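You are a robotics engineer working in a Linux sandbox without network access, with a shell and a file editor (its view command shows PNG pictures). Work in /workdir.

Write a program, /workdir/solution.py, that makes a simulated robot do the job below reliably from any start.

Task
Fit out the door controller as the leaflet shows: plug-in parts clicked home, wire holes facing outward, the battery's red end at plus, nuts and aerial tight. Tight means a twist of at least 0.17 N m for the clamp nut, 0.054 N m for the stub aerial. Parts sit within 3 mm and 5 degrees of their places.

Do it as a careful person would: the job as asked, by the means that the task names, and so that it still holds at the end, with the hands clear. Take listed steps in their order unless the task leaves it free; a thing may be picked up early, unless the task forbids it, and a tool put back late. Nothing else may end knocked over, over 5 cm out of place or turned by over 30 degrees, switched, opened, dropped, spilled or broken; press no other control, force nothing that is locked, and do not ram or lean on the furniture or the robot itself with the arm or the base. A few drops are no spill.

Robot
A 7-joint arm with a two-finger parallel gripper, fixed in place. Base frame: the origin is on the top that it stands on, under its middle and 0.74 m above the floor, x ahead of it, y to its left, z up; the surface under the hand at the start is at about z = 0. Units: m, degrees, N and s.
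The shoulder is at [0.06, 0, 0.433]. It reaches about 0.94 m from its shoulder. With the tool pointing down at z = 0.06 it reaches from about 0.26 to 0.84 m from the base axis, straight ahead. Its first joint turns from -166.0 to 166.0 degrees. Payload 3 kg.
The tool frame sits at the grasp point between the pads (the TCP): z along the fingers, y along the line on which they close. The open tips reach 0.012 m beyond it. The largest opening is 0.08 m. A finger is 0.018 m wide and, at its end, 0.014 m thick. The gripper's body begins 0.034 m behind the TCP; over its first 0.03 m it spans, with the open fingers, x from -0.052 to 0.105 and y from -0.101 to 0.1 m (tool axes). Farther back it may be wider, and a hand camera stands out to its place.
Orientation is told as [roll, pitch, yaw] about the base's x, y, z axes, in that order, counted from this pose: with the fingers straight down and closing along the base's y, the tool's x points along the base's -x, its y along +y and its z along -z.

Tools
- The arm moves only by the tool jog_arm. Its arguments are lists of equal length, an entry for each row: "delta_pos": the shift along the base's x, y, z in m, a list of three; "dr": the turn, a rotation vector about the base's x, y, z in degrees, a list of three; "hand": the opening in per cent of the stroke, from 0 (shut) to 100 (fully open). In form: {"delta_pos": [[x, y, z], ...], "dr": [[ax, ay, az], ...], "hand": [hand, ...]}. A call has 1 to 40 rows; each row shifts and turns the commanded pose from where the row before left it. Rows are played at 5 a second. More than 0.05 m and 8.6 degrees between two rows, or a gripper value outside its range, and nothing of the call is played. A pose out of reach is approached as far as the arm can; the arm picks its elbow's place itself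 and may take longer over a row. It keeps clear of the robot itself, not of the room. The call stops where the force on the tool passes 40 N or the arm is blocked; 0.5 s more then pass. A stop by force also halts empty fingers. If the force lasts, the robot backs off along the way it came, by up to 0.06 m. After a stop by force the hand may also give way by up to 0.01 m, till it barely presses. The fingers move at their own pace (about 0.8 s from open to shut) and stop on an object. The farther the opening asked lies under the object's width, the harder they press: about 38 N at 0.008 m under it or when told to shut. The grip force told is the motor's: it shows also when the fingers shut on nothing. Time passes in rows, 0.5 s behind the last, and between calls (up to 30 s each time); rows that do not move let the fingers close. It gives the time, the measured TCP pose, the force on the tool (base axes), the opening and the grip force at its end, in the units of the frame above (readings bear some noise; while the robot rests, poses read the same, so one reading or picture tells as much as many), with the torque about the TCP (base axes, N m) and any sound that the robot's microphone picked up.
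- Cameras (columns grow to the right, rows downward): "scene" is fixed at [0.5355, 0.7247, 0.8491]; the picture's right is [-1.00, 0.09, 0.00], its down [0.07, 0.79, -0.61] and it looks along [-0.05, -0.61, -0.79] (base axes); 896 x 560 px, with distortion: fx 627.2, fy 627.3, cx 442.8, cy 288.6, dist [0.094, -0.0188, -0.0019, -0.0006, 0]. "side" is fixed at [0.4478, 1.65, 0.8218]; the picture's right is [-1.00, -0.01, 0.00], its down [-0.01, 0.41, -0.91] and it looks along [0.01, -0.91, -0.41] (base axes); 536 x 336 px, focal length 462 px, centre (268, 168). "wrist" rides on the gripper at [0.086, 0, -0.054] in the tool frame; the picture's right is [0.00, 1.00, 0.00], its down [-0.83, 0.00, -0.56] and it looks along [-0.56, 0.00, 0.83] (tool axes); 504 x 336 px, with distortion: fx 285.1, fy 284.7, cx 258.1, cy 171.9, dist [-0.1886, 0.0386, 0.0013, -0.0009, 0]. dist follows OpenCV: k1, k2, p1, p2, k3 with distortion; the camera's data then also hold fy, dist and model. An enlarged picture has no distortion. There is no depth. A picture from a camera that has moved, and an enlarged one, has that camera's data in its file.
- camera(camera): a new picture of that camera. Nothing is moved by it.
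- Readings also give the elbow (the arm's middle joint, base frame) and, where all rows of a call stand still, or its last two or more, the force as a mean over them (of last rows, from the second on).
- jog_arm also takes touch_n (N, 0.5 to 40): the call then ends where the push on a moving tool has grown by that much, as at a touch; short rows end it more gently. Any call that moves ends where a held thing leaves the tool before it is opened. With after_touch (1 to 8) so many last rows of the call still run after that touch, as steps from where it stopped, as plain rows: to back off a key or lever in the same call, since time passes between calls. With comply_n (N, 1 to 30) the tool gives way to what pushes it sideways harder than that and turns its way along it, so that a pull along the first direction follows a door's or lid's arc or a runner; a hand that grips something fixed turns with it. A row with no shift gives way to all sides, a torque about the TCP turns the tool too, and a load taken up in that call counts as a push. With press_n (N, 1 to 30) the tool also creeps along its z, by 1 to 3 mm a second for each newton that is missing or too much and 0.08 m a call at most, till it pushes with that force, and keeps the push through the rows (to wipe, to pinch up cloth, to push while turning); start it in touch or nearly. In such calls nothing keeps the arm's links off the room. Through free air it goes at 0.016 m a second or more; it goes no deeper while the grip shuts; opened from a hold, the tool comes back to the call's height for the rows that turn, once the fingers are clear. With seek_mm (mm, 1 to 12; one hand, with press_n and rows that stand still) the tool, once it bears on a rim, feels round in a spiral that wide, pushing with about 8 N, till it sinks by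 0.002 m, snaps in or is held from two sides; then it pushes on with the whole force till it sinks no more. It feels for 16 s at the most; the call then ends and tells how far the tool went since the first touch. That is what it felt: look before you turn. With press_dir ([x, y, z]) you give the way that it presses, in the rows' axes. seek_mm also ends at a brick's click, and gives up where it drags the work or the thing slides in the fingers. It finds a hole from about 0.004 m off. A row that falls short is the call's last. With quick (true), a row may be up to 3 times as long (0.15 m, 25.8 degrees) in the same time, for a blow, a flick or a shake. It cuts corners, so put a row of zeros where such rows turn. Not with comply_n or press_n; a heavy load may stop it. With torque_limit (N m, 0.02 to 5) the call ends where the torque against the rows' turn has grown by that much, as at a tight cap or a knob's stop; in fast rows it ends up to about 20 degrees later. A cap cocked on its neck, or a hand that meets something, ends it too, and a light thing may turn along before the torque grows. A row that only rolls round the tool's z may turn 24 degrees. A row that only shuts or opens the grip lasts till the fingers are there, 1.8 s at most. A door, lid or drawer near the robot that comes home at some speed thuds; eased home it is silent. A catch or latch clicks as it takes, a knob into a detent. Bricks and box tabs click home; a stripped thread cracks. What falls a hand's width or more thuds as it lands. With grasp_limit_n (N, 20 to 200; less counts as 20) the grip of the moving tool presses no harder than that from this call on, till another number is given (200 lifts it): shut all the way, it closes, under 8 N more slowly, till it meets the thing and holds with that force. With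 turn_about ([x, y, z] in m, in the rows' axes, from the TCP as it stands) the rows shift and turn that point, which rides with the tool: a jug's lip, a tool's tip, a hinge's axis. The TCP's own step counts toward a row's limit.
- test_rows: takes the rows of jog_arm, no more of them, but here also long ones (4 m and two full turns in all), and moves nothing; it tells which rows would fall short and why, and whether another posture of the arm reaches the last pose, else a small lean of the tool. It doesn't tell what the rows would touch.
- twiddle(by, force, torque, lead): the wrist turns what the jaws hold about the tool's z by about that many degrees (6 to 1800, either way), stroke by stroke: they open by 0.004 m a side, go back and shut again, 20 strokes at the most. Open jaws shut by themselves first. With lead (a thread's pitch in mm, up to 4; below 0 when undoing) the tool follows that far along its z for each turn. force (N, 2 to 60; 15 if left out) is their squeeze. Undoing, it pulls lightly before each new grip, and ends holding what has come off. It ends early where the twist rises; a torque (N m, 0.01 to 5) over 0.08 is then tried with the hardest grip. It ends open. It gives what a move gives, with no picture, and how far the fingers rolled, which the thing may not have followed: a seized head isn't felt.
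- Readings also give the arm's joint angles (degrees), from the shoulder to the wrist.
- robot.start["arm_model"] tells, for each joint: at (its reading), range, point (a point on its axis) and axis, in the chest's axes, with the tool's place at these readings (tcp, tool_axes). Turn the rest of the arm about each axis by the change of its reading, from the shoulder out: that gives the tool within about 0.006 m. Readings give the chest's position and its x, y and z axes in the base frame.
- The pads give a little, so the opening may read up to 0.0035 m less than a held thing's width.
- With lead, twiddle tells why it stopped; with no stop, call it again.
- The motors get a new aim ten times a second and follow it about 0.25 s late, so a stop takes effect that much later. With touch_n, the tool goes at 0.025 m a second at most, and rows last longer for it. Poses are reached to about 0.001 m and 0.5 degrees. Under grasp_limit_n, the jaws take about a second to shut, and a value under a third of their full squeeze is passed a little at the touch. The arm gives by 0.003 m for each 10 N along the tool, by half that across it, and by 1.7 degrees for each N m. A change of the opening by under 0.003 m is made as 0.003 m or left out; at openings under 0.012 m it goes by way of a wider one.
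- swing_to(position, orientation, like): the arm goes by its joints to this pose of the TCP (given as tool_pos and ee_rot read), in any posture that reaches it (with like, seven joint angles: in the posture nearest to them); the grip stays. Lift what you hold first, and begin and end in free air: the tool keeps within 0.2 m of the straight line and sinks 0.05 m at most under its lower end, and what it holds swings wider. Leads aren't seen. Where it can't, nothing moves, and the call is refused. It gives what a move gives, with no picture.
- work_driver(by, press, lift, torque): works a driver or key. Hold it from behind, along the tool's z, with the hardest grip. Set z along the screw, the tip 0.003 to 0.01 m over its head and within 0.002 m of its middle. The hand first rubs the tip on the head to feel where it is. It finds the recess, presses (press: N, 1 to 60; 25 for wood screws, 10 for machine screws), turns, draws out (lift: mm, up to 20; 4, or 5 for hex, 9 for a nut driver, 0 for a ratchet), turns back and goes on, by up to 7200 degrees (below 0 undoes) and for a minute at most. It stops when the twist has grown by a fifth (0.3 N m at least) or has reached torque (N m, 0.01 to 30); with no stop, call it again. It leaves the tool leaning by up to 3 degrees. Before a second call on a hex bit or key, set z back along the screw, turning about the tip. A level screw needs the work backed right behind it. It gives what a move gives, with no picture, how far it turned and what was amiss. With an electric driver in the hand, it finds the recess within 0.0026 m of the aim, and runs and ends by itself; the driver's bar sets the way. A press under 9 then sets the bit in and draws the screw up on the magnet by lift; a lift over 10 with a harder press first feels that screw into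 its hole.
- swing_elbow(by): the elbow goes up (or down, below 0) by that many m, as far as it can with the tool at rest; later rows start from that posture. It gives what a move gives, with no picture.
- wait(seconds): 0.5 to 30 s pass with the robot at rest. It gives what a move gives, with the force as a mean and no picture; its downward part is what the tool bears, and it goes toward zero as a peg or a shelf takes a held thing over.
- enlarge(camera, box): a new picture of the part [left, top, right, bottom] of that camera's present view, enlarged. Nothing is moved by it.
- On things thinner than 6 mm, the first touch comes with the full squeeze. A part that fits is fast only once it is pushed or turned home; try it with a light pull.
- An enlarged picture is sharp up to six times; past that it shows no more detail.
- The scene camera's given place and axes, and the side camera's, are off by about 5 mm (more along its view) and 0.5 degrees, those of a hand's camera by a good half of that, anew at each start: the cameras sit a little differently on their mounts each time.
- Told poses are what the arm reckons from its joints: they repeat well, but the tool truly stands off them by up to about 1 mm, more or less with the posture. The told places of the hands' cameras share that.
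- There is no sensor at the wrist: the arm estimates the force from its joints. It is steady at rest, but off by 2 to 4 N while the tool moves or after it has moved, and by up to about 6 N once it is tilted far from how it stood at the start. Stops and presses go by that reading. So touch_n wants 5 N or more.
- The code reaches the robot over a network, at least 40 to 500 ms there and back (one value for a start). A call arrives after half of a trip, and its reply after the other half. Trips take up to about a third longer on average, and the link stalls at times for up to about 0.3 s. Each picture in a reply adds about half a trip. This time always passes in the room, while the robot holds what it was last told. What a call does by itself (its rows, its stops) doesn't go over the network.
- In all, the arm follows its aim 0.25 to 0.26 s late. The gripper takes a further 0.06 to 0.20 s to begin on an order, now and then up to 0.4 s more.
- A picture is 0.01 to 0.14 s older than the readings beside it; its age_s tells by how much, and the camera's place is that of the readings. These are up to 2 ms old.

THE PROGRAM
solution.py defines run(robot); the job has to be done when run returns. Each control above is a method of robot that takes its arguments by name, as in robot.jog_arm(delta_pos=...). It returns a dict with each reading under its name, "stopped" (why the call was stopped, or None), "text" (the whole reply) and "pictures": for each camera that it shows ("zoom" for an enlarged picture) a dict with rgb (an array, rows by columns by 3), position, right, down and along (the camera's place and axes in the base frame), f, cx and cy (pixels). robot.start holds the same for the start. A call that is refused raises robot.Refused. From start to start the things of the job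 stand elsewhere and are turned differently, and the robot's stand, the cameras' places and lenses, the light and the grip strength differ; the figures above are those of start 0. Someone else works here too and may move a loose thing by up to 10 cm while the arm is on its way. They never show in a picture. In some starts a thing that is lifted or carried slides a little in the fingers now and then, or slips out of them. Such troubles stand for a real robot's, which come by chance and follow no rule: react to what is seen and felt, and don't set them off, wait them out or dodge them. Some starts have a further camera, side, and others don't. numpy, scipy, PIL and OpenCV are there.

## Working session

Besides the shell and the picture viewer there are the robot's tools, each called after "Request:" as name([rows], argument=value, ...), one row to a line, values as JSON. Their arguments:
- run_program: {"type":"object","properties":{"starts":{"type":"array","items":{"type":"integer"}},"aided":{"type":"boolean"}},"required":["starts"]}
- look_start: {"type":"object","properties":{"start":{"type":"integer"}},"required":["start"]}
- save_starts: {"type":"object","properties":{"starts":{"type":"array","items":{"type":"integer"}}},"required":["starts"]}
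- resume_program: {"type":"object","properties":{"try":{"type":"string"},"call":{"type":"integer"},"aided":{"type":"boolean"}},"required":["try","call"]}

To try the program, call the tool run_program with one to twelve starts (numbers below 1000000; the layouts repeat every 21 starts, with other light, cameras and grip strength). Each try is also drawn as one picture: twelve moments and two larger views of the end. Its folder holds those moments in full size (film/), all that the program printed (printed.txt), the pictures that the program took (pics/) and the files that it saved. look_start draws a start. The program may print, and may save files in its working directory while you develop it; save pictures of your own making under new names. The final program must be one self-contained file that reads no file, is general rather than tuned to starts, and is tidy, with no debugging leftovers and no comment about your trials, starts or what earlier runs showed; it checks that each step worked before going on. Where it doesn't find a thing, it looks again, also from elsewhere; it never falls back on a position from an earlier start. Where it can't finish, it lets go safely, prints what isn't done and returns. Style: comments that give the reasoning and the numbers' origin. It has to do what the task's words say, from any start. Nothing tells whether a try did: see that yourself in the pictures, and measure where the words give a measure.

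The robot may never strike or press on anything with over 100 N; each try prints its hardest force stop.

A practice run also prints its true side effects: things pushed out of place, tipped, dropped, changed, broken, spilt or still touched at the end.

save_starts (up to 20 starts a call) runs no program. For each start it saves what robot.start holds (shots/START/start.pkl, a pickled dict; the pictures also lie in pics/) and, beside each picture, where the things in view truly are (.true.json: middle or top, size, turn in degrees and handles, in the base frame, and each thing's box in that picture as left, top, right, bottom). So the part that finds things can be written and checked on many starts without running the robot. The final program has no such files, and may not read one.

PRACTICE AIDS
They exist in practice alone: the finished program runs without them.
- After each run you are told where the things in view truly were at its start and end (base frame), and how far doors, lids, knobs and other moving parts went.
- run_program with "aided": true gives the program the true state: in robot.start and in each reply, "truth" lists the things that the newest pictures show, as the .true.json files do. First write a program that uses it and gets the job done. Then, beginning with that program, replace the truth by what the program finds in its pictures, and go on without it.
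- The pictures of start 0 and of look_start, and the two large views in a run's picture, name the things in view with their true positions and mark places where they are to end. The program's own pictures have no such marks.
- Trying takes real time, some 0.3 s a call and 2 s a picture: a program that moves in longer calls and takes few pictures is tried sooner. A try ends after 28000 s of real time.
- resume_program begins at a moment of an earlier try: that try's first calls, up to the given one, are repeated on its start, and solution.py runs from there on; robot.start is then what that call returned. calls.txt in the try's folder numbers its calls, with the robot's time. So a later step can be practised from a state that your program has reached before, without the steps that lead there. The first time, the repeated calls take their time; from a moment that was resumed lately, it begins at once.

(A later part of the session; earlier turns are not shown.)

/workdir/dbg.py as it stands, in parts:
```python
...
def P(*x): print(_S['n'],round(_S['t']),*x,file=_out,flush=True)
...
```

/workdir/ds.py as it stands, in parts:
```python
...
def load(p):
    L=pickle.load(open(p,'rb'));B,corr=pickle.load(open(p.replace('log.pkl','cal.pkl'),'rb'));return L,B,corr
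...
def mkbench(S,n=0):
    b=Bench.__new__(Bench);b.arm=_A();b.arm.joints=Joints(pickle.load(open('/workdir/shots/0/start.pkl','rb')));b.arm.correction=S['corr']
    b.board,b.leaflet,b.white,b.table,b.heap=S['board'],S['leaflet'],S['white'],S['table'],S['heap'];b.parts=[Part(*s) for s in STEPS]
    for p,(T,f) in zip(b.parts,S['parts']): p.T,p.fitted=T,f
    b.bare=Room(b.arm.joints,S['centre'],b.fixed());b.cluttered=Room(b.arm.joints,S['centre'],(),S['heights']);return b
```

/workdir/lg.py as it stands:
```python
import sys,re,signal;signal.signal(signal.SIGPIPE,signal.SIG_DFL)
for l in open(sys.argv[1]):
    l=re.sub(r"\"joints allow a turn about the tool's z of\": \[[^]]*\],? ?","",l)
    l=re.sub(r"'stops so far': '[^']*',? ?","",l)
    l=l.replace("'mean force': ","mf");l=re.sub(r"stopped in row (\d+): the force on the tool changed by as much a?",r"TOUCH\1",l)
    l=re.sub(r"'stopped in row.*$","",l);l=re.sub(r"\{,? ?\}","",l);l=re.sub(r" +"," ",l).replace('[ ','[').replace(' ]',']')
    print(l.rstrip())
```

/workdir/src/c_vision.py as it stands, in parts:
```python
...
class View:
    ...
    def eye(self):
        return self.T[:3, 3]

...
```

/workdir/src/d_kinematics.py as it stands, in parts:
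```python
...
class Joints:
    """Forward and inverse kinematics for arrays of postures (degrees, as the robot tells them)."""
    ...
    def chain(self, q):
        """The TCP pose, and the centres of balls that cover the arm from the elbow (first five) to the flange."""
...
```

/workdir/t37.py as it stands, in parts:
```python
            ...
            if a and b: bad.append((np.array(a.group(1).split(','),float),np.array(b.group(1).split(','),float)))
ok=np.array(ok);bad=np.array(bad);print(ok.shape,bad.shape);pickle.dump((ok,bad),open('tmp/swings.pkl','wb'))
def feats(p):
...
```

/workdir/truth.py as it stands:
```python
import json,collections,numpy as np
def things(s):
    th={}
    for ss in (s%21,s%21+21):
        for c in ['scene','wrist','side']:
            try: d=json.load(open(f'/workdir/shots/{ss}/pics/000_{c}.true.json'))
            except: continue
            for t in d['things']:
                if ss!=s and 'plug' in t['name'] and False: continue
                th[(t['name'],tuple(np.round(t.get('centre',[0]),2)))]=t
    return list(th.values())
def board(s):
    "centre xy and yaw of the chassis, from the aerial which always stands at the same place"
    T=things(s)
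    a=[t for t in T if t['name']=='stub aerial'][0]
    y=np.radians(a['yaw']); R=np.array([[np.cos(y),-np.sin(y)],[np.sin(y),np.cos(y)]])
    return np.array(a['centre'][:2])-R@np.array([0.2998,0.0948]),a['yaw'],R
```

```bash
cd /workdir && cat > t38.py <<'E'
from ds import *
J=Joints(pickle.load(open('shots/0/start.pkl','rb')))
ok,bad=pickle.load(open('tmp/swings.pkl','rb'))
def sv(q):
    T=J.chain(q)[0];cols=[]
    for k in range(7):
        U=J.chain(q+np.eye(7)[k]*.01)[0];dR=U[...,:3,:3]@np.swapaxes(T[...,:3,:3],-1,-2)
        cols.append(np.concatenate([(U-T)[...,:3,3],.3*np.stack([dR[...,2,1],dR[...,0,2],dR[...,1,0]],-1)],-1)/np.radians(.01))
    return np.linalg.svd(np.stack(cols,-1),compute_uv=False)[...,-1]
def feats(p):
    s=np.linspace(0,1,9)[:,None];q=p[:,0,None]+s*(p[:,1]-p[:,0])[:,None];v=sv(q)*1e3
    T=J.chain(q)[0];P=T[...,:3,3]
    return dict(end=v[:,-1],path=v.min(1),start=v[:,0],off=np.linalg.norm(P-P[:,:1]-s*(P[:,-1:]-P[:,:1]),axis=-1).max(1)*1e3,sink=(np.minimum(P[:,0,2],P[:,-1,2])-P[...,2].min(1))*1e3)
fo,fb=feats(ok),feats(bad);np.set_printoptions(precision=0,suppress=True,linewidth=220)
for k in fo: print(k,'ok pct',np.percentile(fo[k],[0,.2,1,3,10,50,90,99]).round(1),'\n   bad',np.sort(fb[k]).round(1))
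for k in np.argsort(fb['end']): print(bad[k,0].round(),bad[k,1].round(),{n:int(v[k]) for n,v in fb.items()})
E
python3 t38.py
```

```text
end ok pct [  6.  12.  18.  26.  42.  98. 144. 160.] 
   bad [ 12.  13.  13.  16.  16.  17.  17.  18.  18.  19.  20.  20.  22.  23.  23.  23.  24.  24.  24.  27.  28.  30.  31.  32.  35.  37.  39.  40.  40.  41.  42.  42.  42.  43.  44.  45.  46.  47.  47.  49.  49.  51.  51.
  54.  56.  59.  59.  75.  76.  78.  84. 100. 157.]
path ok pct [  1.   3.   9.  17.  31.  83. 136. 154.] 
   bad [  1.   2.   3.   4.   4.   4.   5.   6.   6.   6.   7.   7.   8.   8.   8.   8.   9.   9.   9.   9.  10.  10.  10.  10.  10.  10.  11.  11.  11.  12.  12.  13.  13.  14.  14.  15.  15.  16.  16.  16.  17.  17.  22.
  24.  24.  25.  27.  31.  38.  44.  47.  54. 101.]
start ok pct [  6.  10.  16.  26.  41.  98. 144. 160.] 
   bad [ 14.  16.  23.  23.  23.  25.  25.  26.  30.  31.  32.  33.  33.  33.  34.  34.  34.  34.  35.  36.  36.  36.  36.  37.  37.  37.  38.  38.  38.  38.  40.  41.  41.  42.  44.  45.  46.  47.  49.  50.  50.  50.  53.
  56.  57.  71.  72.  74.  84.  90. 101. 111. 112.]
off ok pct [  0.   0.   0.   0.   1.   8.  50. 114.] 
   bad [ 4.  4.  4.  5. 10. 11. 13. 13. 14. 16. 17. 17. 18. 18. 18. 19. 19. 20. 21. 21. 21. 22. 22. 22. 23. 24. 24. 25. 26. 26. 27. 29. 29. 30. 30. 30. 31. 31. 33. 35. 42. 43. 46. 51. 54. 54. 55. 58. 70. 72. 72. 76. 94.]
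sink ok pct [ 0.  0.  0.  0.  0.  0.  4. 17.] 
   bad [ 0.  0.  0.  0.  0.  0.  0.  0.  0.  0.  0.  0.  0.  0.  0.  0.  0.  0.  0.  0.  0.  0.  0.  1.  1.  1.  1.  1.  2.  2.  2.  3.  3.  3.  3.  3.  3.  4.  4.  5.  5.  5.  5.  6.  6.  8.  8.  9. 10. 12. 14. 20. 41.]
[ -44.   25.  -25.  168.  -43.  -15. -116.] [-104.    4.   31.  174.  -43.    3. -121.] {'end': 11, 'path': 11, 'start': 49, 'off': 25, 'sink': 0}
[ -24.   30.  -31.  159.  -58.  -15. -134.] [ -35.   15.  -16.  163.  -94.   -3. -147.] {'end': 12, 'path': 8, 'start': 36, 'off': 12, 'sink': 0}
[-97.  26.  32. 157.  54. -13.  20.] [-61.  15.  11. 156.  96.  -4.  23.] {'end': 13, 'path': 8, 'start': 37, 'off': 12, 'sink': 0}
[ 91.  27. -35. 159. -60. -19. -28.] [  56.   21.  -15.  151. -112.  -10.  -31.] {'end': 15, 'path': 6, 'start': 36, 'off': 17, 'sink': 0}
[ -3.  28.  38. 167.  54. -20.  65.] [ 24.  14.   8. 164. 110.  -3.  49.] {'end': 16, 'path': 1, 'start': 45, 'off': 29, 'sink': 0}
[ 90.  23. -40. 162. -62. -20.  27.] [  54.   21.  -16.  150. -114.  -10.   41.] {'end': 17, 'path': 8, 'start': 33, 'off': 16, 'sink': 3}
[ 93.  25. -42. 162. -61. -22.  36.] [  50.   21.  -12.  150. -115.   -9.   47.] {'end': 17, 'path': 8, 'start': 38, 'off': 21, 'sink': 5}
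[ 90.  24. -40. 161. -63. -20.  10.] [  53.   21.  -15.  150. -115.  -10.   19.] {'end': 17, 'path': 8, 'start': 33, 'off': 17, 'sink': 3}
[ 92.  25. -42. 162. -61. -22.  17.] [  49.   21.  -12.  150. -116.   -9.   23.] {'end': 17, 'path': 9, 'start': 38, 'off': 21, 'sink': 5}
[ 88.  26. -29. 157. -60. -16.   2.] [  47.   21.   -1.  150. -114.   -5.   15.] {'end': 18, 'path': 2, 'start': 30, 'off': 18, 'sink': 0}
[ 35.  25.  42. 160.  68. -22.  97.] [ 57.  21.  14. 150. 117. -10.  81.] {'end': 19, 'path': 12, 'start': 32, 'off': 18, 'sink': 4}
[-21.  27. -27. 164. -44. -13.  10.] [-44.  13.  -5. 166. -86.   1.  29.] {'end': 19, 'path': 15, 'start': 50, 'off': 17, 'sink': 0}
[ 32.  26.  42. 162.  65. -24.  90.] [ 57.  21.  12. 149. 120. -10.  65.] {'end': 21, 'path': 13, 'start': 37, 'off': 23, 'sink': 4}
[-54.  35. -31. 150. -71. -17. -40.] [ -87.   34.   -7.  138. -111.   -8.  -57.] {'end': 22, 'path': 2, 'start': 24, 'off': 14, 'sink': 4}
[   4.   45.  -35.  134. -100.  -33.  119.] [ -8.  33. -16. 146. -69. -15.  99.] {'end': 22, 'path': 21, 'start': 52, 'off': 10, 'sink': 0}
[ -27.   28.  -32.  144. -126.  -18.  -48.] [-41.  17.   1. 157. -78.   1. -97.] {'end': 23, 'path': 9, 'start': 45, 'off': 21, 'sink': 3}
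[ -66.   10.   41.  168.  -46.    9. -134.] [ -56.   10.   45.  169.  -66.    8. -141.] {'end': 23, 'path': 23, 'start': 25, 'off': 4, 'sink': 0}
[ -66.   24.   16.  145. -122.   -3. -118.] [ -31.   21.  -24.  159.  -61.  -14. -131.] {'end': 23, 'path': 4, 'start': 29, 'off': 22, 'sink': 7}
[ -69.   11.   31.  163.  -44.   11. -133.] [ -74.   10.   44.  169.  -63.    8. -147.] {'end': 23, 'path': 23, 'start': 36, 'off': 4, 'sink': 0}
[ -80.   13.   41.  162.  -44.   14. -134.] [ -82.   12.   50.  168.  -65.   10. -147.] {'end': 27, 'path': 27, 'start': 39, 'off': 3, 'sink': 0}
[ -5.  37. -35. 152. -61. -27.  10.] [ -45.   32.   -4.  140. -117.   -8.   15.] {'end': 27, 'path': 11, 'start': 47, 'off': 29, 'sink': 8}
[ -86.   26.   31.  149. -117.    5.  -30.] [-39.  18. -16. 162. -45. -10. -37.] {'end': 30, 'path': 17, 'start': 41, 'off': 31, 'sink': 11}
[ -62.   26.   19.  147. -122.    0.  -94.] [ -15.   20.  -33.  165.  -55.  -15. -113.] {'end': 30, 'path': 5, 'start': 35, 'off': 31, 'sink': 6}
[ 24.  23.  19. 163.  47. -10.  43.] [ 50.  23.  -7. 156. 113.   3.  17.] {'end': 32, 'path': 15, 'start': 38, 'off': 22, 'sink': 2}
[ 34.  12. -27. 162.  67.   4.  77.] [-14.  18.  25. 147. 132. -15.  11.] {'end': 34, 'path': 10, 'start': 24, 'off': 26, 'sink': 3}
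[ -52.   12.   11.  169. -104.    2.  -72.] [   1.   14.  -22.  154. -148.  -14.   -7.] {'end': 37, 'path': 16, 'start': 22, 'off': 11, 'sink': 0}
[-94.  13.   5. 168.  76.   8. -66.] [-121.   22.   55.  164.  122.  -16. -117.] {'end': 38, 'path': 10, 'start': 34, 'off': 17, 'sink': 1}
[-164.   22.   32.  168.  -48.    2. -103.] [ -87.   26.  -26.  156. -119.  -20.  -51.] {'end': 39, 'path': 4, 'start': 33, 'off': 32, 'sink': 10}
[ -4.  30.  -5. 151. 112.   2.  46.] [-36.  30.  27. 162.  55. -16.  43.] {'end': 40, 'path': 9, 'start': 33, 'off': 26, 'sink': 2}
[  -4.   34.  -37.  138. -122.  -24.   47.] [-58.  31.  19. 150. -68.   6.  31.] {'end': 40, 'path': 6, 'start': 56, 'off': 25, 'sink': 7}
[ 53.   9.  -9. 138.  83.  -1.  -3.] [ 83.  55. -27. 135. 113. -17.  -4.] {'end': 42, 'path': 9, 'start': 22, 'off': 54, 'sink': 0}
[-157.   32.   17.  156.  -60.   -5.  -61.] [-103.   29.  -26.  151. -112.  -24.  -33.] {'end': 42, 'path': 9, 'start': 33, 'off': 16, 'sink': 0}
[ 90.  14.  -8. 137.  74.  23.  -1.] [117.  58. -22. 129. 104. -26.  -1.] {'end': 42, 'path': 9, 'start': 74, 'off': 53, 'sink': 4}
[ -30.   33.   -1.  136. -126.  -10. -123.] [  -1.   30.  -38.  158.  -64.  -27. -141.] {'end': 42, 'path': 17, 'start': 36, 'off': 29, 'sink': 0}
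[ -76.   32.   28.  144. -120.    2.  -82.] [-18.  24. -31. 161. -53. -23. -81.] {'end': 44, 'path': 3, 'start': 41, 'off': 51, 'sink': 14}
[ 61.  17.  -8. 170.  53.  10. -37.] [ 51.  24. -10. 167.  86.  14. -46.] {'end': 44, 'path': 38, 'start': 38, 'off': 4, 'sink': 0}
[-94.   3.  10. 135. 106.  -5.  62.] [-80.  16.  12. 137.  39.   5. -27.] {'end': 45, 'path': 14, 'start': 14, 'off': 30, 'sink': 0}
[102.  11. -68. 138.  97.  42.  55.] [ 93.  67. -40. 137. 115.   0.  -1.] {'end': 47, 'path': 47, 'start': 83, 'off': 54, 'sink': 0}
[ -26.   33.  -10.  134. -118.  -16. -123.] [  -9.   33.  -34.  153.  -65.  -30. -121.] {'end': 47, 'path': 24, 'start': 33, 'off': 22, 'sink': 0}
[-54.  18. -14. 148. -52.   8.  -4.] [ -27.   28.  -31.  143. -130.  -17.  -43.] {'end': 48, 'path': 10, 'start': 48, 'off': 45, 'sink': 0}
[  4.  13. -11. 164.  96.   2.  55.] [-15.  21.  23. 148. 144. -15.  41.] {'end': 49, 'path': 16, 'start': 23, 'off': 21, 'sink': 3}
[  36.   35.  -49.  109. -163.  -33.   23.] [ -30.   34.   11.  141.  -62.    7. -109.] {'end': 50, 'path': 12, 'start': 112, 'off': 58, 'sink': 0}
[ -24.   42.   14.  123.   54.    2. -144.] [ -26.   42.   20.  124.  126.  -18. -109.] {'end': 51, 'path': 9, 'start': 55, 'off': 29, 'sink': 0}
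[-138.   12.   35.  161.  -22.   41. -178.] [-119.   20.   59.  169.  -39.   39. -154.] {'end': 54, 'path': 54, 'start': 90, 'off': 20, 'sink': 0}
[  20.   47.  -37.  122. -122.  -31.  -32.] [ -38.   35.   18.  141.  -67.   11. -106.] {'end': 55, 'path': 6, 'start': 71, 'off': 35, 'sink': 19}
[ 36.  10. -20. 165.  66.  -1.  85.] [-14.  22.  26. 144. 148. -19.  -4.] {'end': 59, 'path': 6, 'start': 16, 'off': 43, 'sink': 2}
[  -1.   26.  -34.  144. -120.  -16.  -46.] [ -42.   33.   22.  143.  -64.   13. -109.] {'end': 59, 'path': 15, 'start': 35, 'off': 23, 'sink': 4}
[ -21.   30.  -38.  145. -117.  -20.  -57.] [ -18.    8.    8.  141.  -46.   23. -109.] {'end': 75, 'path': 8, 'start': 41, 'off': 70, 'sink': 0}
[  -1.   41.  -34.  135. -110.  -28.   88.] [-69.  38.  36. 147. -49.  14.  61.] {'end': 75, 'path': 3, 'start': 50, 'off': 42, 'sink': 41}
[ -26.   28.  -33.  144. -124.  -18.  -80.] [ -20.    8.   10.  140.  -50.   24. -106.] {'end': 77, 'path': 13, 'start': 43, 'off': 72, 'sink': 0}
[ -35.   -2.   -7.  136.  -86.   21. -154.] [ -18.   44.  -21.  118. -148.  -20. -154.] {'end': 83, 'path': 30, 'start': 70, 'off': 71, 'sink': 0}
[-99.  65.  41. 156. -49.  28.  76.] [-153.   42.   60.  156. -145.   -8.   47.] {'end': 100, 'path': 43, 'start': 111, 'off': 94, 'sink': 0}
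[113.  44. -41. 135.  62.  30. 110.] [ 61. -15.   0. 140.   0.  55. 110.] {'end': 157, 'path': 101, 'start': 101, 'off': 76, 'sink': 0}
```

```bash
cd /workdir && python3 lg.py runs/016_start21/out.txt | grep -v " fit d" | awk '$1>=600' | cut -c1-230 | head -70
```

```text
600 862 jog {'touch_n': 10} [-0.3 0.1 0.] z 61.0 F [0.0, 1.8, 0.8] o 4.6
601 865 jog {'touch_n': 14} [0. 0. -21.2] z 45.3 F [0.4, 1.4, -0.7] o 4.6 TOUCH14
601 865 PUSH 14 left 1.0 clicked False
602 867 jog {'touch_n': 24} [0. 0. -9.2] z 43.7 F [-2.8, 1.0, 16.2] o 4.6 {'heard': 'snap'}
603 868 PUSH 24 left -0.6 clicked True
603 868 ENTERED at [0. 0. 0.] off [1. 0.3 -0.5]
605 871 jog {'touch_n': 15} [0. 0. 33.4] z 79.1 F [-0.9, 0.6, -0.5] o 12.6
605 871 FITTED speech card cpu 173 real 2314
605 871 PLAN battery up [0. -0. 1.] width 43.0 51 at [0. -18. 41.] lean 0 (0, 'SEAT') 0.4
607 875 jog {'touch_n': 15} [0. 0. 8.2] z 87.7 F [1.1, 0.5, -0.8] o 50.6
611 881 look_again d165 [0.1 -0.4 -0.1 0.1 0. -0.]
611 881 shares 0.68
613 884 jog {'touch_n': 7} [0. 0. -47.1] z 49.2 F [0.0, 0.5, 3.1] o 50.6
614 884 look_again d166 [-0. -0.1 -0.2 -0. 0. -0.]
614 884 shares 0.62
617 889 jog {'touch_n': 15} [0. 0. 44.5] z 93.3 F [-0.3, 1.9, -6.9] o 43.0
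617 889 low_route 4 0.0
619 891 REFUSED swing_to it found no way there; nothing moved from [-51.8, 11.5, 10.8, 169.2, -104.5, 2.0, -72.0] {'position': [0.3029905252243775, -0.04426055896188218, 0.15782311419595066], 'orientation': [-1.9318079074102554, -
626 897 jog [2.9 -1.9 5.] z 154.2 F [-0.4, 1.4, -5.7] o 43.0 {'out of reach, approached as far as the arm can': 'row 1 (row 1: joint 4 at its end (1 is at the shoulder); short by 0.006 m and 1.0 degrees)'}
626 897 TROUBLE in line_up stopped on the way: out of reach
626 897 TROUBLE in seat stopped on the way: out of reach
627 897 jog {'touch_n': 15} [0. 0. 20.] z 154.2 F [-0.3, 1.3, -5.5] o 43.0 {'out of reach, approached as far as the arm can': 'row 1 (row 1: joint 4 at its end (1 is at the shoulder); short by 0.005 m and 0.0 degrees)'}
627 897 low_route None 0.0
628 899 swi [0.] z 170.4 F [-0.9, 0.5, -0.5] o 0.0 the held thing left the tool; the commanded pose is now the {'heard': 'thud'}
628 899 TROUBLE in put the part slipped out of the fingers
630 901 jog {'touch_n': 15} [0. 0. 20.] z 172.9 F [-0.3, 1.0, 0.4] o 0.0 {'out of reach, approached as far as the arm can': 'row 2 (row 2: joint 4 at its end (1 is at the shoulder); short by 0.005 m and 0.0 degrees)'}
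630 901 RECOVERED from stopped on the way: out of reach
640 910 interpret d169 battery 2 score 108 lead 306 [0.63 -0.13] [321.9 -104.8 29.5] up [-1. -0. -0.] 2.4
643 916 interpret d170 battery 3 score -18 lead 278 [0.65 -0.15] [321.9 -104.7 29.5] up [-1. -0. -0.] 3.6
645 922 interpret d171 battery 4 score -1146 lead 289 [0.64 -0.31] [321.9 -104.7 29.5] up [-1. -0. -0.] 4.8
649 932 interpret d172 battery 2 score -1223 lead 325 [0.29 -0.39] [322.9 -103.6 30.8] up [-0.25 0. 0.97] 2.6
654 939 interpret d173 battery 2 score -855 lead 337 [0.05 -0.19] [303.1 -72.1 35.9] up [-0.58 0.57 0.58] 2.4
702 972 survey 9 4
706 982 interpret d174 battery 2 score -1179 lead 339 [0.14 -0.39] [338.8 -84.4 30.6] up [-0.09 0.02 1.] 2.2
711 989 interpret d175 battery 2 score -1141 lead 76 [0.29 -0.34] [324.2 -104.7 32.5] up [0.19 -0.01 0.98] 2.5
716 997 interpret d176 battery 2 score -1597 lead 28 [0.16 -0.4] [319.9 -106. 31.5] up [-0.48 -0.36 0.8] 2.5
721 1004 interpret d177 battery 2 score -952 lead 53 [0.26 -0.32] [323.9 -103. 32.] up [0.07 -0. 1.] 2.7
722 1009 jog {'touch_n': 15} [0. 0. 12.2] z 137.5 F [-0.7, 0.3, -3.8] o 80.0
727 1013 interpret d178 battery 2 score -1733 lead 173 [0.21 -0.5] [321.6 -105.2 28.9] up [-0.34 0.01 0.94] 2.3
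731 1019 interpret d179 battery 2 score -1648 lead 99 [0.24 -0.51] [322.7 -105.2 34.9] up [-0.14 -0. 0.99] 2.6
777 1049 survey 9 4
782 1062 interpret d180 battery 2 score -1069 lead 4 [0.22 -0.31] [324. -103.2 30.1] up [0.16 -0.06 0.99] 2.3
786 1068 interpret d181 battery 2 score -1258 lead 119 [0.23 -0.37] [322.5 -104.1 29.9] up [-0.22 0. 0.98] 1.9
791 1076 interpret d182 battery 2 score -1679 lead 31 [0.19 -0.47] [320.2 -104.9 32.1] up [0.08 0.08 0.99] 2.6
795 1083 interpret d183 battery 2 score -1548 lead 85 [0.17 -0.55] [354.1 -64. 41.6] up [0.09 -0.06 0.99] 2.6
799 1090 interpret d184 battery 2 score -1039 lead 99 [0.22 -0.31] [324.4 -103.9 32.9] up [-0.31 0.02 0.95] 2.7
803 1097 interpret d185 battery 2 score -1277 lead 145 [0.29 -0.43] [319.6 -106.3 29.5] up [0.33 0.01 0.94] 2.5
803 1097 find_again battery False
803 1097 FAILED battery cpu 248 real 2857
803 1097 PLAN stub aerial up [-0. 0. 1.] width 9.2 17 at [0. 0. 52.5] lean 0 (0, 'SEAT') 7.1
807 1113 look_again d186 [0.1 0.8 -0.2 -0.2 -0.1 -0.]
807 1113 shares 0.77
809 1117 jog {'touch_n': 7} [0. 0. -48.4] z 61.1 F [-1.7, 0.7, 1.0] o 17.7
810 1117 look_again d187 [0.1 -0.1 -0.1 -0. -0. 0.1]
810 1117 shares 0.78
813 1122 jog {'touch_n': 15} [0. 0. 79.3] z 140.5 F [0.1, 0.4, -0.5] o 10.5
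813 1122 low_route 5 0.0
819 1130 CHECK True [0.78 0.78]
821 1133 jog {'touch_n': 8} [0. 0. -46.6] z 93.8 F [0.2, -0.5, 1.8] o 10.5
822 1133 CHECK True [0.72 0.73]
824 1133 as_seen d192 [-0.8 0.1 0.1 0.3 -0.1 -0.]
824 1133 LINEUP shift [-0.8 0.1 0.1]
825 1135 jog {'touch_n': 10} [-0.8 -0.1 0.] z 93.8 F [0.0, 0.1, 1.6] o 10.5
826 1138 jog {'touch_n': 6} [0. 0. -18.] z 80.8 F [0.1, 1.2, -1.6] o 10.4 TOUCH10
826 1138 PUSH 6 left 2.0 clicked True
826 1138 ENTERED at [0. 0. 0.] off [0.4 -0.6 2.]
827 1180 twi {'by': 720, 'force': 20, 'torque': 0.0837, 'lead': 0.7} [0.] z 83.4 F [0.6, 0.3, 0.7] o 18.4 {'fingers rolled': 720.0, 'strokes': 5}
828 1182 jog {'touch_n': 10} [-0.8 0.4 -4.] z 79.4 F [1.4, 1.6, 1.9] o 22.4
829 1232 twi {'by': 720, 'force': 20, 'torque': 0.0837, 'lead': 0.7} [0.] z 78.2 F [-0.9, 2.2, 0.6] o 18.9 the twist at the wrist rose to the torque asked for {'fingers rolled': 617.0, 'strokes': 6}
830 1233 jog {'touch_n': 10} [-0.5 0.1 0.6] z 78.6 F [-0.3, 0.9, 0.7] o 22.9
```

```bash
cd /workdir && awk '$1>=612 && $1<=640' runs/016_start21/texts.txt | sed -E 's/ft_torque[^|]*\|//; s/finger_force[^|]*\|//; s/elbow[^|]*\|//; s/chest[^|]*\|//g' | cut -c1-420
```

```text
612 jog_arm {} [ 0.12 -0.36  0.  ] 63.75000000000001 time_s: 881.9 | tool_pos: [0.2693, -0.0645, 0.0963] | ee_rot: [-0.1, 0.1, 135.2] | ft_force: [-0.1, -0.4, 1.1] |  opening: 0.0506 |  joint angles: [-56.0, 23.9, 16.7, 161.5, -125.1, 8.0, -50.5] |  joints allow a turn about the tool's z of: [200.0, -210.0] |  chest axes: [[1.0, 0.0, 0.0], [0.0, 1.0, 0.0], [0.0, 0.0, 1.0]]
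613 jog_arm {'touch_n': 7} [  0.    0.  -47.1] 63.75000000000001 time_s: 884.5 | tool_pos: [0.2696, -0.0651, 0.0492] | ee_rot: [-0.2, 0.1, 135.2] | ft_force: [0.0, 0.5, 3.1] |  opening: 0.0506 |  joint angles: [-59.5, 36.3, 19.2, 155.9, -133.6, 15.4, -44.4] |  joints allow a turn about the tool's z of: [200.0, -210.0] |  chest axes: [[1.0, 0.0, 0.0], [0.0, 1.0, 0.0], [0.0, 0.0, 1.0]]
615 jog_arm {} [0. 0. 0.] 0.0 time_s: 886.7 | tool_pos: [0.2695, -0.0651, 0.0494] | ee_rot: [0.0, 0.0, 135.2] | ft_force: [0.4, 0.4, 2.7] | mean force: [0.3, 0.18, 3.75] |  opening: 0.043 |  joint angles: [-59.3, 36.2, 19.1, 156.0, -133.2, 15.4, -44.6] |  joints allow a turn about the tool's z of: [200.0, -210.0] |  chest axes: [[1.0, 0.0, -0.0001], [0.0, 1.0, 0.0], [0.0001, 0.0, 1.0]]
617 jog_arm {'touch_n': 15} [ 0.    0.   44.54] 0.0 time_s: 889.4 | tool_pos: [0.2695, -0.0648, 0.0933] | ee_rot: [-0.1, -0.1, 135.2] | ft_force: [-0.3, 1.9, -6.9] |  opening: 0.043 |  joint angles: [-55.6, 24.7, 16.3, 161.1, -125.5, 8.2, -50.2] |  joints allow a turn about the tool's z of: [200.0, -210.0] |  chest axes: [[1.0, 0.0, -0.0001], [0.0, 1.0, 0.0], [0.0001, 0.0, 1.0]]
618 swing_to {} [0.]  time_s: 890.8 | tool_pos: [0.2693, -0.0645, 0.1354] | ee_rot: [-0.2, 0.0, 135.3] | ft_force: [-0.6, 1.0, -5.0] |  opening: 0.043 |  joint angles: [-51.8, 11.5, 10.8, 169.2, -104.5, 2.0, -72.0] |   chest axes: [[1.0, 0.0, -0.0001], [0.0, 1.0, 0.0001], [0.0001, -0.0001, 1.0]]
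620 jog_arm {} [9.67 5.82 2.96] 0.0 time_s: 891.7 | tool_pos: [0.2778, -0.0582, 0.1385] | ee_rot: [-1.4, 0.6, 134.9] | ft_force: [-1.3, 0.8, -3.9] |  opening: 0.043 |  joint angles: [-51.6, 11.5, 12.5, 168.3, -106.6, 1.2, -67.6] |  joints allow a turn about the tool's z of: [190.0, -210.0] |  chest axes: [[1.0, 0.0, 0.0], [0.0, 1.0, 0.0], [0.0, 0.0, 1.0]]
621 jog_arm {} [7.18 5.62 2.4 ] 0.0 time_s: 892.5 | tool_pos: [0.2857, -0.0529, 0.1409] | ee_rot: [-2.7, 1.1, 134.7] | ft_force: [-1.9, 0.2, -4.3] |  opening: 0.043 |  joint angles: [-52.0, 11.8, 14.5, 167.3, -109.5, 0.4, -63.1] |  joints allow a turn about the tool's z of: [190.0, -210.0] |  chest axes: [[1.0, 0.0, -0.0001], [0.0, 1.0, 0.0], [0.0001, 0.0, 1.0]]
622 jog_arm {} [5.33 4.89 2.58] 0.0 time_s: 893.4 | tool_pos: [0.2903, -0.048, 0.1437] | ee_rot: [-3.6, 1.2, 134.7] | ft_force: [0.4, 0.6, -4.8] |  opening: 0.043 |  joint angles: [-51.8, 11.5, 15.3, 167.1, -109.7, -0.4, -62.0] |  joints allow a turn about the tool's z of: [190.0, -210.0] |  chest axes: [[1.0, 0.0, -0.0001], [0.0, 1.0, 0.0], [0.0001, 0.0, 1.0]]
623 jog_arm {} [3.88 3.66 2.88] 0.0 time_s: 894.1 | tool_pos: [0.2954, -0.0443, 0.1463] | ee_rot: [-4.1, 1.1, 134.7] | ft_force: [0.6, 1.7, -5.6] |  opening: 0.043 |  joint angles: [-50.3, 10.9, 14.6, 167.4, -106.3, -1.2, -64.4] |  joints allow a turn about the tool's z of: [190.0, -210.0] |  chest axes: [[1.0, 0.0, -0.0001], [0.0, 1.0, 0.0], [0.0001, 0.0, 1.0]]
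624 jog_arm {} [2.93 2.02 3.34] 0.0 time_s: 894.9 | tool_pos: [0.298, -0.042, 0.1499] | ee_rot: [-3.7, 0.4, 134.7] | ft_force: [-0.5, 0.8, -6.2] |  opening: 0.043 |  joint angles: [-47.3, 8.7, 12.0, 170.4, -92.4, -1.8, -77.6] |  joints allow a turn about the tool's z of: [190.0, -220.0] |  chest axes: [[1.0, 0.0, 0.0], [0.0, 1.0, 0.0], [0.0, 0.0, 1.0]]
625 jog_arm {} [2.57 0.11 4.02] 0.0 time_s: 895.8 | tool_pos: [0.3004, -0.0421, 0.1536] | ee_rot: [-3.0, 0.2, 134.7] | ft_force: [-0.3, 0.3, -5.3] |  opening: 0.043 |  joint angles: [-48.0, 6.2, 14.4, 173.5, -76.9, -1.4, -91.4] |  joints allow a turn about the tool's z of: [210.0, -120.0] |  chest axes: [[1.0, 0.0, -0.0001], [0.0, 1.0, 0.0], [0.0001, 0.0, 1.0]]
626 jog_arm {} [ 2.88 -1.93  4.97] 0.0 time_s: 896.6 | tool_pos: [0.3003, -0.043, 0.1542] | ee_rot: [-3.0, 0.2, 134.7] | ft_force: [-0.4, 1.4, -5.7] |  opening: 0.043 |  joint angles: [-48.7, 5.8, 15.1, 174.1, -74.5, -1.5, -93.8] |  out of reach, approached as far as the arm can: row 1 (row 1: joint 4 at its end (1 is at the shoulder); short by 0.006 m and 1.0 degrees) | joints allow a turn about the tool's z of: [21
627 jog_arm {'touch_n': 15} [ 0.  0. 20.] 0.0 time_s: 897.4 | tool_pos: [0.3005, -0.0431, 0.1542] | ee_rot: [-3.0, 0.2, 134.7] | ft_force: [-0.3, 1.3, -5.5] |  opening: 0.043 |  joint angles: [-48.7, 5.8, 15.1, 174.0, -74.6, -1.5, -93.8] |  out of reach, approached as far as the arm can: row 1 (row 1: joint 4 at its end (1 is at the shoulder); short by 0.005 m and 0.0 degrees) | joints allow a turn about the tool's z
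628 swing_to {} [0.]  time_s: 899.3 | tool_pos: [0.3543, -0.0788, 0.1704] | ee_rot: [-4.0, 5.0, 131.4] | ft_force: [-0.9, 0.5, -0.5] |  opening: 0.0 |  joint angles: [-52.7, 4.4, 21.8, 170.4, -57.0, -0.8, -105.6] |    heard: thud | stopped: the held thing left the tool; the commanded pose is now the measured one
629 jog_arm {} [0. 0. 0.] 0.0 time_s: 900.1 | tool_pos: [0.3537, -0.078, 0.17] | ee_rot: [-4.0, 4.9, 131.5] | ft_force: [-0.1, 0.7, 0.0] | mean force: [-0.24, 0.76, 0.06] |  opening: 0.0 |  joint angles: [-52.6, 4.5, 21.7, 170.4, -57.1, -0.8, -105.5] |  joints allow a turn about the tool's z of: [240.0, -110.0] |  chest axes: [[1.0, 0.0, 0.0], [0.0, 1.0, 0.0], [0.0, 0.0, 1.0]]
630 jog_arm {'touch_n': 15} [ 0.  0. 20.] 0.0 time_s: 901.1 | tool_pos: [0.3536, -0.0777, 0.1729] | ee_rot: [-4.0, 5.0, 131.5] | ft_force: [-0.3, 1.0, 0.4] |  opening: 0.0 |  joint angles: [-56.4, 3.0, 27.3, 172.0, -48.6, -1.0, -112.2] |  out of reach, approached as far as the arm can: row 2 (row 2: joint 4 at its end (1 is at the shoulder); short by 0.005 m and 0.0 degrees) | joints allow a turn about the tool's z o
631 jog_arm {} [0. 0. 0.] 100.0 time_s: 902.7 | tool_pos: [0.3537, -0.0777, 0.173] | ee_rot: [-4.0, 5.0, 131.5] | ft_force: [-0.4, 1.0, 0.4] | mean force: [-0.31, 0.98, 0.34] |  opening: 0.08 |  joint angles: [-56.4, 3.0, 27.2, 172.0, -48.7, -1.0, -112.1] |  joints allow a turn about the tool's z of: [240.0, -20.0] |  chest axes: [[1.0, 0.0, 0.0], [0.0, 1.0, 0.0], [0.0, 0.0, 1.0]]
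632 swing_to {} [0.]  time_s: 904.6 | tool_pos: [0.4265, -0.0425, 0.2777] | ee_rot: [19.0, 22.6, 129.1] | ft_force: [-1.0, 0.1, -0.4] |  opening: 0.08 |  joint angles: [-40.8, -16.2, 45.0, 159.0, -28.7, 39.2, -99.1] |   chest axes: [[1.0, 0.0001, 0.0], [-0.0001, 1.0, 0.0], [0.0, 0.0, 1.0]]
637 swing_to {} [0.]  time_s: 907.9 | tool_pos: [0.3207, -0.1716, 0.1441] | ee_rot: [20.8, -6.2, 65.2] | ft_force: [0.5, 1.3, 0.8] |  opening: 0.08 |  joint angles: [-49.2, 11.8, 13.8, 156.2, -1.5, 33.9, -100.1] |   chest axes: [[1.0, -0.0001, 0.0], [0.0001, 1.0, 0.0], [0.0, 0.0, 1.0]]
639 swing_to {} [0.]  time_s: 910.2 | tool_pos: [0.3706, -0.1178, 0.1424] | ee_rot: [25.7, -3.5, 119.6] | ft_force: [-1.3, 0.5, -0.7] |  opening: 0.08 |  joint angles: [-8.1, 14.3, -7.6, 152.4, -23.5, 36.7, -114.5] |   chest axes: [[1.0, 0.0001, 0.0], [-0.0001, 1.0, 0.0], [0.0, 0.0, 1.0]]
```

```bash
cd /workdir && python3 - <<'E'
import cv2,numpy as np,glob
ims=[cv2.imread(glob.glob(f'runs/016_start21/d{n}_*.jpg')[0]) for n in (171,)]
a=cv2.imread('runs/016_start21/film/'+sorted(__import__('os').listdir('runs/016_start21/film'))[-1]);print(a.shape,ims[0].shape, sorted(__import__('os').listdir('runs/016_start21/film')))
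cv2.imwrite('v/m1.png',ims[0])
E
cat src/h_parts.py
```

```text
(400, 640, 3) (332, 1328, 3) ['00_0s.png', '01_40s.png', '02_98s.png', '03_167s.png', '04_246s.png', '05_343s.png', '06_478s.png', '07_656s.png', '08_853s.png', '09_1058s.png', '10_1243s.png', '11_1424s.png']


# ---------------------------------------------------------------- telling how a part lies

TURNS = 8  # directions that an edge in a picture is sorted into


def shades(rgb):
    """Brightness, redness and greenness as logarithms, so that shade changes the first alone."""
    r, g, b = np.moveaxis(np.log(np.asarray(rgb, np.float32) + 0.04), -1, 0)
    return np.stack([(r + g + b) / 3, (r - b) / 2, (2 * g - r - b) / 3], -1)


def misfit(shade, paint):
    """Half the squared number of standard deviations by which pixels differ from a paint."""
    mean = shades(COLOURS[paint])
    d = shade - mean
    spread = 0.03 + 0.22 * np.hypot(mean[1], mean[2]) + 0.02 * np.maximum(-shade[..., 0], 0)
    light = np.maximum(d[..., 0] - 0.2, 0) + np.maximum(-0.65 - d[..., 0], 0)
    return 0.5 * ((d[..., 1] ** 2 + d[..., 2] ** 2) / spread ** 2 + (light / 0.15) ** 2) + np.log(spread / 0.03)


def backdrop(view, white, things, margin):
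    """A picture's shades, and how badly each pixel fits the mat and the known things that lie within `margin` pixels of it."""
    shade = shades(cv2.GaussianBlur(view.rgb.astype(np.float32), (0, 0), 1.0) / white)
    masks = {}
    for shape, T in things:
        centres = apply(T, shape.centres)
        reach = shape.radii * view.f / np.maximum((centres - view.eye) @ view.T[:3, 2] - shape.radii, 1e-3)
        for k in np.flatnonzero((np.abs(view.project(centres) - view.size / 2) < view.size / 2 + 2 * reach[:, None]).all(1)):
            piece = shape.pieces[k]
            mask = masks.setdefault(piece.paint, np.zeros(shade.shape[:2], np.uint8))
            cv2.fillConvexPoly(mask, outline(view, apply(T, piece.corners)), 1, shift=4)
    # Whatever fits nothing that is known, such as cloth or print, counts as three standard deviations off.
    ground = np.minimum(misfit(shade, 'mat'), 5)
    for paint, mask in masks.items():
        near = cv2.dilate(mask, np.ones((2 * int(margin) + 1,) * 2, np.uint8)) > 0
        ground[near] = np.minimum(ground[near], misfit(shade[near], paint))
    return shade, ground


def likeness(shade, ground, paint):
    """From -1 to 1, how much better a paint explains each pixel than what is known to be there."""
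    return np.clip((ground - misfit(shade, paint)) / 3, -1, 1).astype(np.float32)


class Sheet:
    """One picture as layers that tell how well an edge of some direction, or some paint, fits each pixel."""

    def __init__(self, view, white, things, shape, point):
        self.view, self.shape, self.scale = view, shape, view.scale(point) * MM
        shade, ground = backdrop(view, white, things, 1.5 * self.scale)
        self.paints = np.unique(shape.skin[2])
        self.colours = [likeness(shade, ground, PAINTS[k]) for k in self.paints]
        place, normal, weight = view.edges
        direction = np.arctan2(normal[:, 1], normal[:, 0]) / np.pi * TURNS
        self.distances = []
        for k in range(TURNS):
            u, v = place[(np.abs((direction - k + TURNS / 2) % TURNS - TURNS / 2) < 0.85) & (weight > 0.3)].round().astype(int).T
            empty = np.ones(view.rgb.shape[:2], np.uint8)
            empty[v, u] = 0
            self.distances.append(cv2.distanceTransform(empty, cv2.DIST_L2, 3) / self.scale)

    def blur(self, sigma):
        """Makes the layers forgive about sigma mm."""
        edges = [np.exp(-0.5 * (d / max(sigma, 1 / self.scale)) ** 2) - 0.3 for d in self.distances]
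        colours = [cv2.GaussianBlur(c, (0, 0), max(0.5 * sigma * self.scale, 0.5)) for c in self.colours]
        self.layers = np.array(edges + colours, np.float32).ravel()

    def probes(self, T, blockers=()):
        """Points on the shape in sight, the layer that each has to match, and its weight (mm of edge, or mm2 / 3 of face)."""
        shape, view = self.shape, self.view
        i = shape.visible(T, view, blockers)
        span = (view.project(apply(T, shape.points[i] + shape.strokes[i] / 2))
                - view.project(apply(T, shape.points[i] - shape.strokes[i] / 2)))
        direction = np.round(np.arctan2(span[:, 0], -span[:, 1]) / np.pi * TURNS).astype(int) % TURNS
        # Edges that lie side by side, as those of a bevel do, share one line in the picture.
        length = np.linalg.norm(span, axis=1) / self.scale
        key = np.c_[view.project(apply(T, shape.points[i])) / self.scale, 9 * direction]
        a, b = cKDTree(key).query_pairs(3.0, output_type='ndarray').T
        kin = np.exp(-0.5 * ((key[a] - key[b]) ** 2).sum(1) / 1.2 ** 2)
        crowd = length + np.bincount(np.r_[a, b], np.r_[kin * length[b], kin * length[a]], len(i))
        length = length / np.maximum(crowd / 3, 1)
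        points, normals, paints, area = shape.skin
        facing = (normals * unit(apply(inv(T), view.eye) - points)).sum(1)
        j = shape.unhidden(points, np.flatnonzero(facing > 0.05), T, view, blockers)
        return (np.vstack([shape.points[i], points[j]]), np.r_[direction, TURNS + np.searchsorted(self.paints, paints[j])],
                np.r_[length, facing[j] * area / MM ** 2 / 3].astype(np.float32))

    def score(self, probes, T, shifts=np.zeros((1, 3))):
        """The match at each of the poses T, each of them moved by each of the shifts."""
        points, layer, weight = probes
        middle = apply(T[0], self.shape.middle)
        width, height = self.view.size
        moves = (self.view.project(middle + shifts) - self.view.project(middle)).round().astype(int) @ [1, width]
        cells = (self.view.project(place(T, points)) + 0.5).astype(int) @ [1, width] + layer * width * height
        return self.layers.take(cells[:, None] + moves[:, None], mode='clip') @ weight

    def shares(self, probes, T):
        """The share of the shape's edges in sight that the picture shows, and the mean likeness of its faces."""
        points, layer, weight = probes
        sums = [self.score((points, layer, weight * part / max((weight * part).sum(), 1e-6)), T[None])[0, 0] for part in (layer < TURNS, layer >= TURNS)]
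        return np.add(sums, [0.3, 0])


def upright(up):
    """A rotation that brings the direction `up` to the top."""
    return turn(unit(np.cross(up, Z)) if abs(up[2]) < 1 - 1e-12 else X, np.degrees(np.arccos(np.clip(up[2], -1, 1))))


def turned_apart(kind, A, B):
    """The angle between two attitudes of a part, not counting turns that leave it as it was."""
    cosines = [(np.trace(A[:3, :3].T @ B[:3, :3] @ S[:3, :3]) - 1) / 2 for S in kind.same]
    return np.degrees(np.arccos(np.clip(max(cosines), -1, 1)))


@functools.cache
def attitudes(kind):
    """The different ways in which a part can lie on level ground, 15 degrees apart."""
    found = []
    for up, yaw in itertools.product(kind.rests, range(0, 360, 15)):
        R = turn(Z, yaw) @ upright(up)
        if all(turned_apart(kind, R, other) > 5 for other in found):
            found.append(R)
    return found


def grounded(shape, T, z):
    """The poses T raised or lowered until the shape's lowest corner is at the height z."""
    return shifted(T, Z * (z - (shape.corners @ T[..., 2, :3, None])[..., 0].min(-1) - T[..., 2, 3])[..., None])


def righted(kind, T):
    """The pose turned about the part's middle until the side that is most nearly up is quite so."""
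    up = T[:3, :3].T @ Z
    if kind.same is ALL_ROUND and abs(up[2]) < 0.7:
        side = unit(up * [1, 1, 0])
    else:
        side = np.sign(up) * (np.abs(up) == np.abs(up).max())
    R = upright(T[:3, :3] @ side) @ T[:3, :3]
    return pose(apply(T, kind.shape.middle) - R @ kind.shape.middle, R)


def best_distinct(kind, scored, count, angle):
    """The best few of (score, pose) that are different from each other."""
    kept = []
    for score, T in sorted(scored, key=lambda s: -s[0]):
        middle = apply(T, kind.shape.middle)
        if len(kept) < count and all(turned_apart(kind, T, U) > angle or np.linalg.norm(apply(U, kind.shape.middle) - middle) > angle * 0.3 * MM
                                     for _, U in kept):
            kept.append((score, T))
    return kept


def interpret(kind, views, white, things, seeds, shifts):
    """Tries the poses `seeds`, each moved by each of the shifts, on the views.

    Gives the best pose, its score, its lead over the best other pose, and its shares of edges and paint found.
    """
    shape, rng = kind.shape, np.random.default_rng(0)
    sheets = [Sheet(view, white, things, shape, apply(seeds[0], shape.middle)) for view in views]
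    scored = []
    for sheet in sheets:
        sheet.blur(2.0)
    for T in seeds:
        scores = sum(sheet.score([p[::2] for p in sheet.probes(T)], T[None], shifts)[0] for sheet in sheets)
        scored.append((scores.max(), shifted(T, shifts[scores.argmax()])))
    # The best of them are shaken about, which also finds a part that leans on something.
    for sigma, count, angle in ((1.5, 10, 20), (1.0, 7, 12), (0.7, 5, 8)):
        for sheet in sheets:
            sheet.blur(sigma)
        seeds, scored = best_distinct(kind, scored, count, angle), []
        for _, T in seeds:
            probes = [sheet.probes(T) for sheet in sheets]
            for size in (5, 3, 2):
                turns = Rotation.from_rotvec(rng.normal(size=(60, 3)) * np.radians(size * sigma)).as_matrix()
                tries = np.tile(T, (61, 1, 1))
                tries[1:, :3, :3] = turns @ T[:3, :3]
                tries[1:, :3, 3] = apply(T, shape.middle) - tries[1:, :3, :3] @ shape.middle + rng.normal(size=(60, 3)) * size * sigma * 0.15 * MM
                scores = sum(sheet.score(p, tries)[:, 0] for sheet, p in zip(sheets, probes))
                T = tries[scores.argmax()]
            scored.append((scores.max(), T))
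    for sheet in sheets:
        sheet.blur(0.4)
    seeds, scored = best_distinct(kind, scored, 4, 8), []
    for _, T in seeds:
        T = refine(shape, T, views, (1, 0.8, 0.6, 0.5, 0.4, 0.3, 0.3, 0.25, 0.25), blockers=things)[0]
        scored.append((sum(sheet.score(sheet.probes(T, things), T[None])[0, 0] for sheet in sheets), T))
    (score, T), *others = best_distinct(kind, scored, 2, 25)
    # Most parts lie flat on the table or the board, which is believed if it explains the views nearly as well.
    flat = righted(kind, T)
    foot = apply(flat, shape.corners)[:, 2].min()
    ground = BOARD_TOP * MM * (foot > BOARD_TOP * MM / 2)
    if apart(flat, T)[1] < 9 and abs(foot - ground) < 0.003:
        flat = grounded(shape, flat, ground)
        tight = np.diag(np.r_[3 * MM, 3 * MM, 0.01 * MM, np.radians([0.02, 0.02, 5])] ** -2.0)
        flat = refine(shape, flat, views, (0.8, 0.6, 0.4, 0.3, 0.25), (flat, tight), things)[0]
        if sum(sheet.score(sheet.probes(flat, things), flat[None])[0, 0] for sheet in sheets) > score - 22 * len(views):
            T = flat
    lead = score - others[0][0] if others else np.inf
    return T, score, lead, np.mean([sheet.shares(sheet.probes(T, things), T) for sheet in sheets], 0)


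def lying_near(kind, point, levels, reach=0.015):
    """Seeds and shifts for a part that lies within `reach` of a point, on one of the levels."""
    shape = kind.shape
    seeds = [pose(np.r_[(point - R @ shape.middle)[:2], -(shape.corners @ R[2]).min()], R) for R in attitudes(kind)]
    span = np.linspace(-1, 1, 11) * reach * max(1, shape.radius / 0.03)
    return seeds, np.array(list(itertools.product(span, span, levels)))


def whiteness(views, board):
    """The kit board's colour as the camera shows it."""
    spots = apply(board, np.array([(x, y, BOARD_TOP) for x in range(-380, 390, 10) for y in range(-105, 150, 10) if abs(x) > 160 or y > 100]) * MM)
    colours = []
    for view in views:
        u, v = view.project(spots[view.shows(spots)]).round().astype(int).T
        colours.append(view.rgb[v, u][uncovered(view)[v, u] > 0])
    return np.median(np.vstack(colours), 0).astype(np.float32)
```

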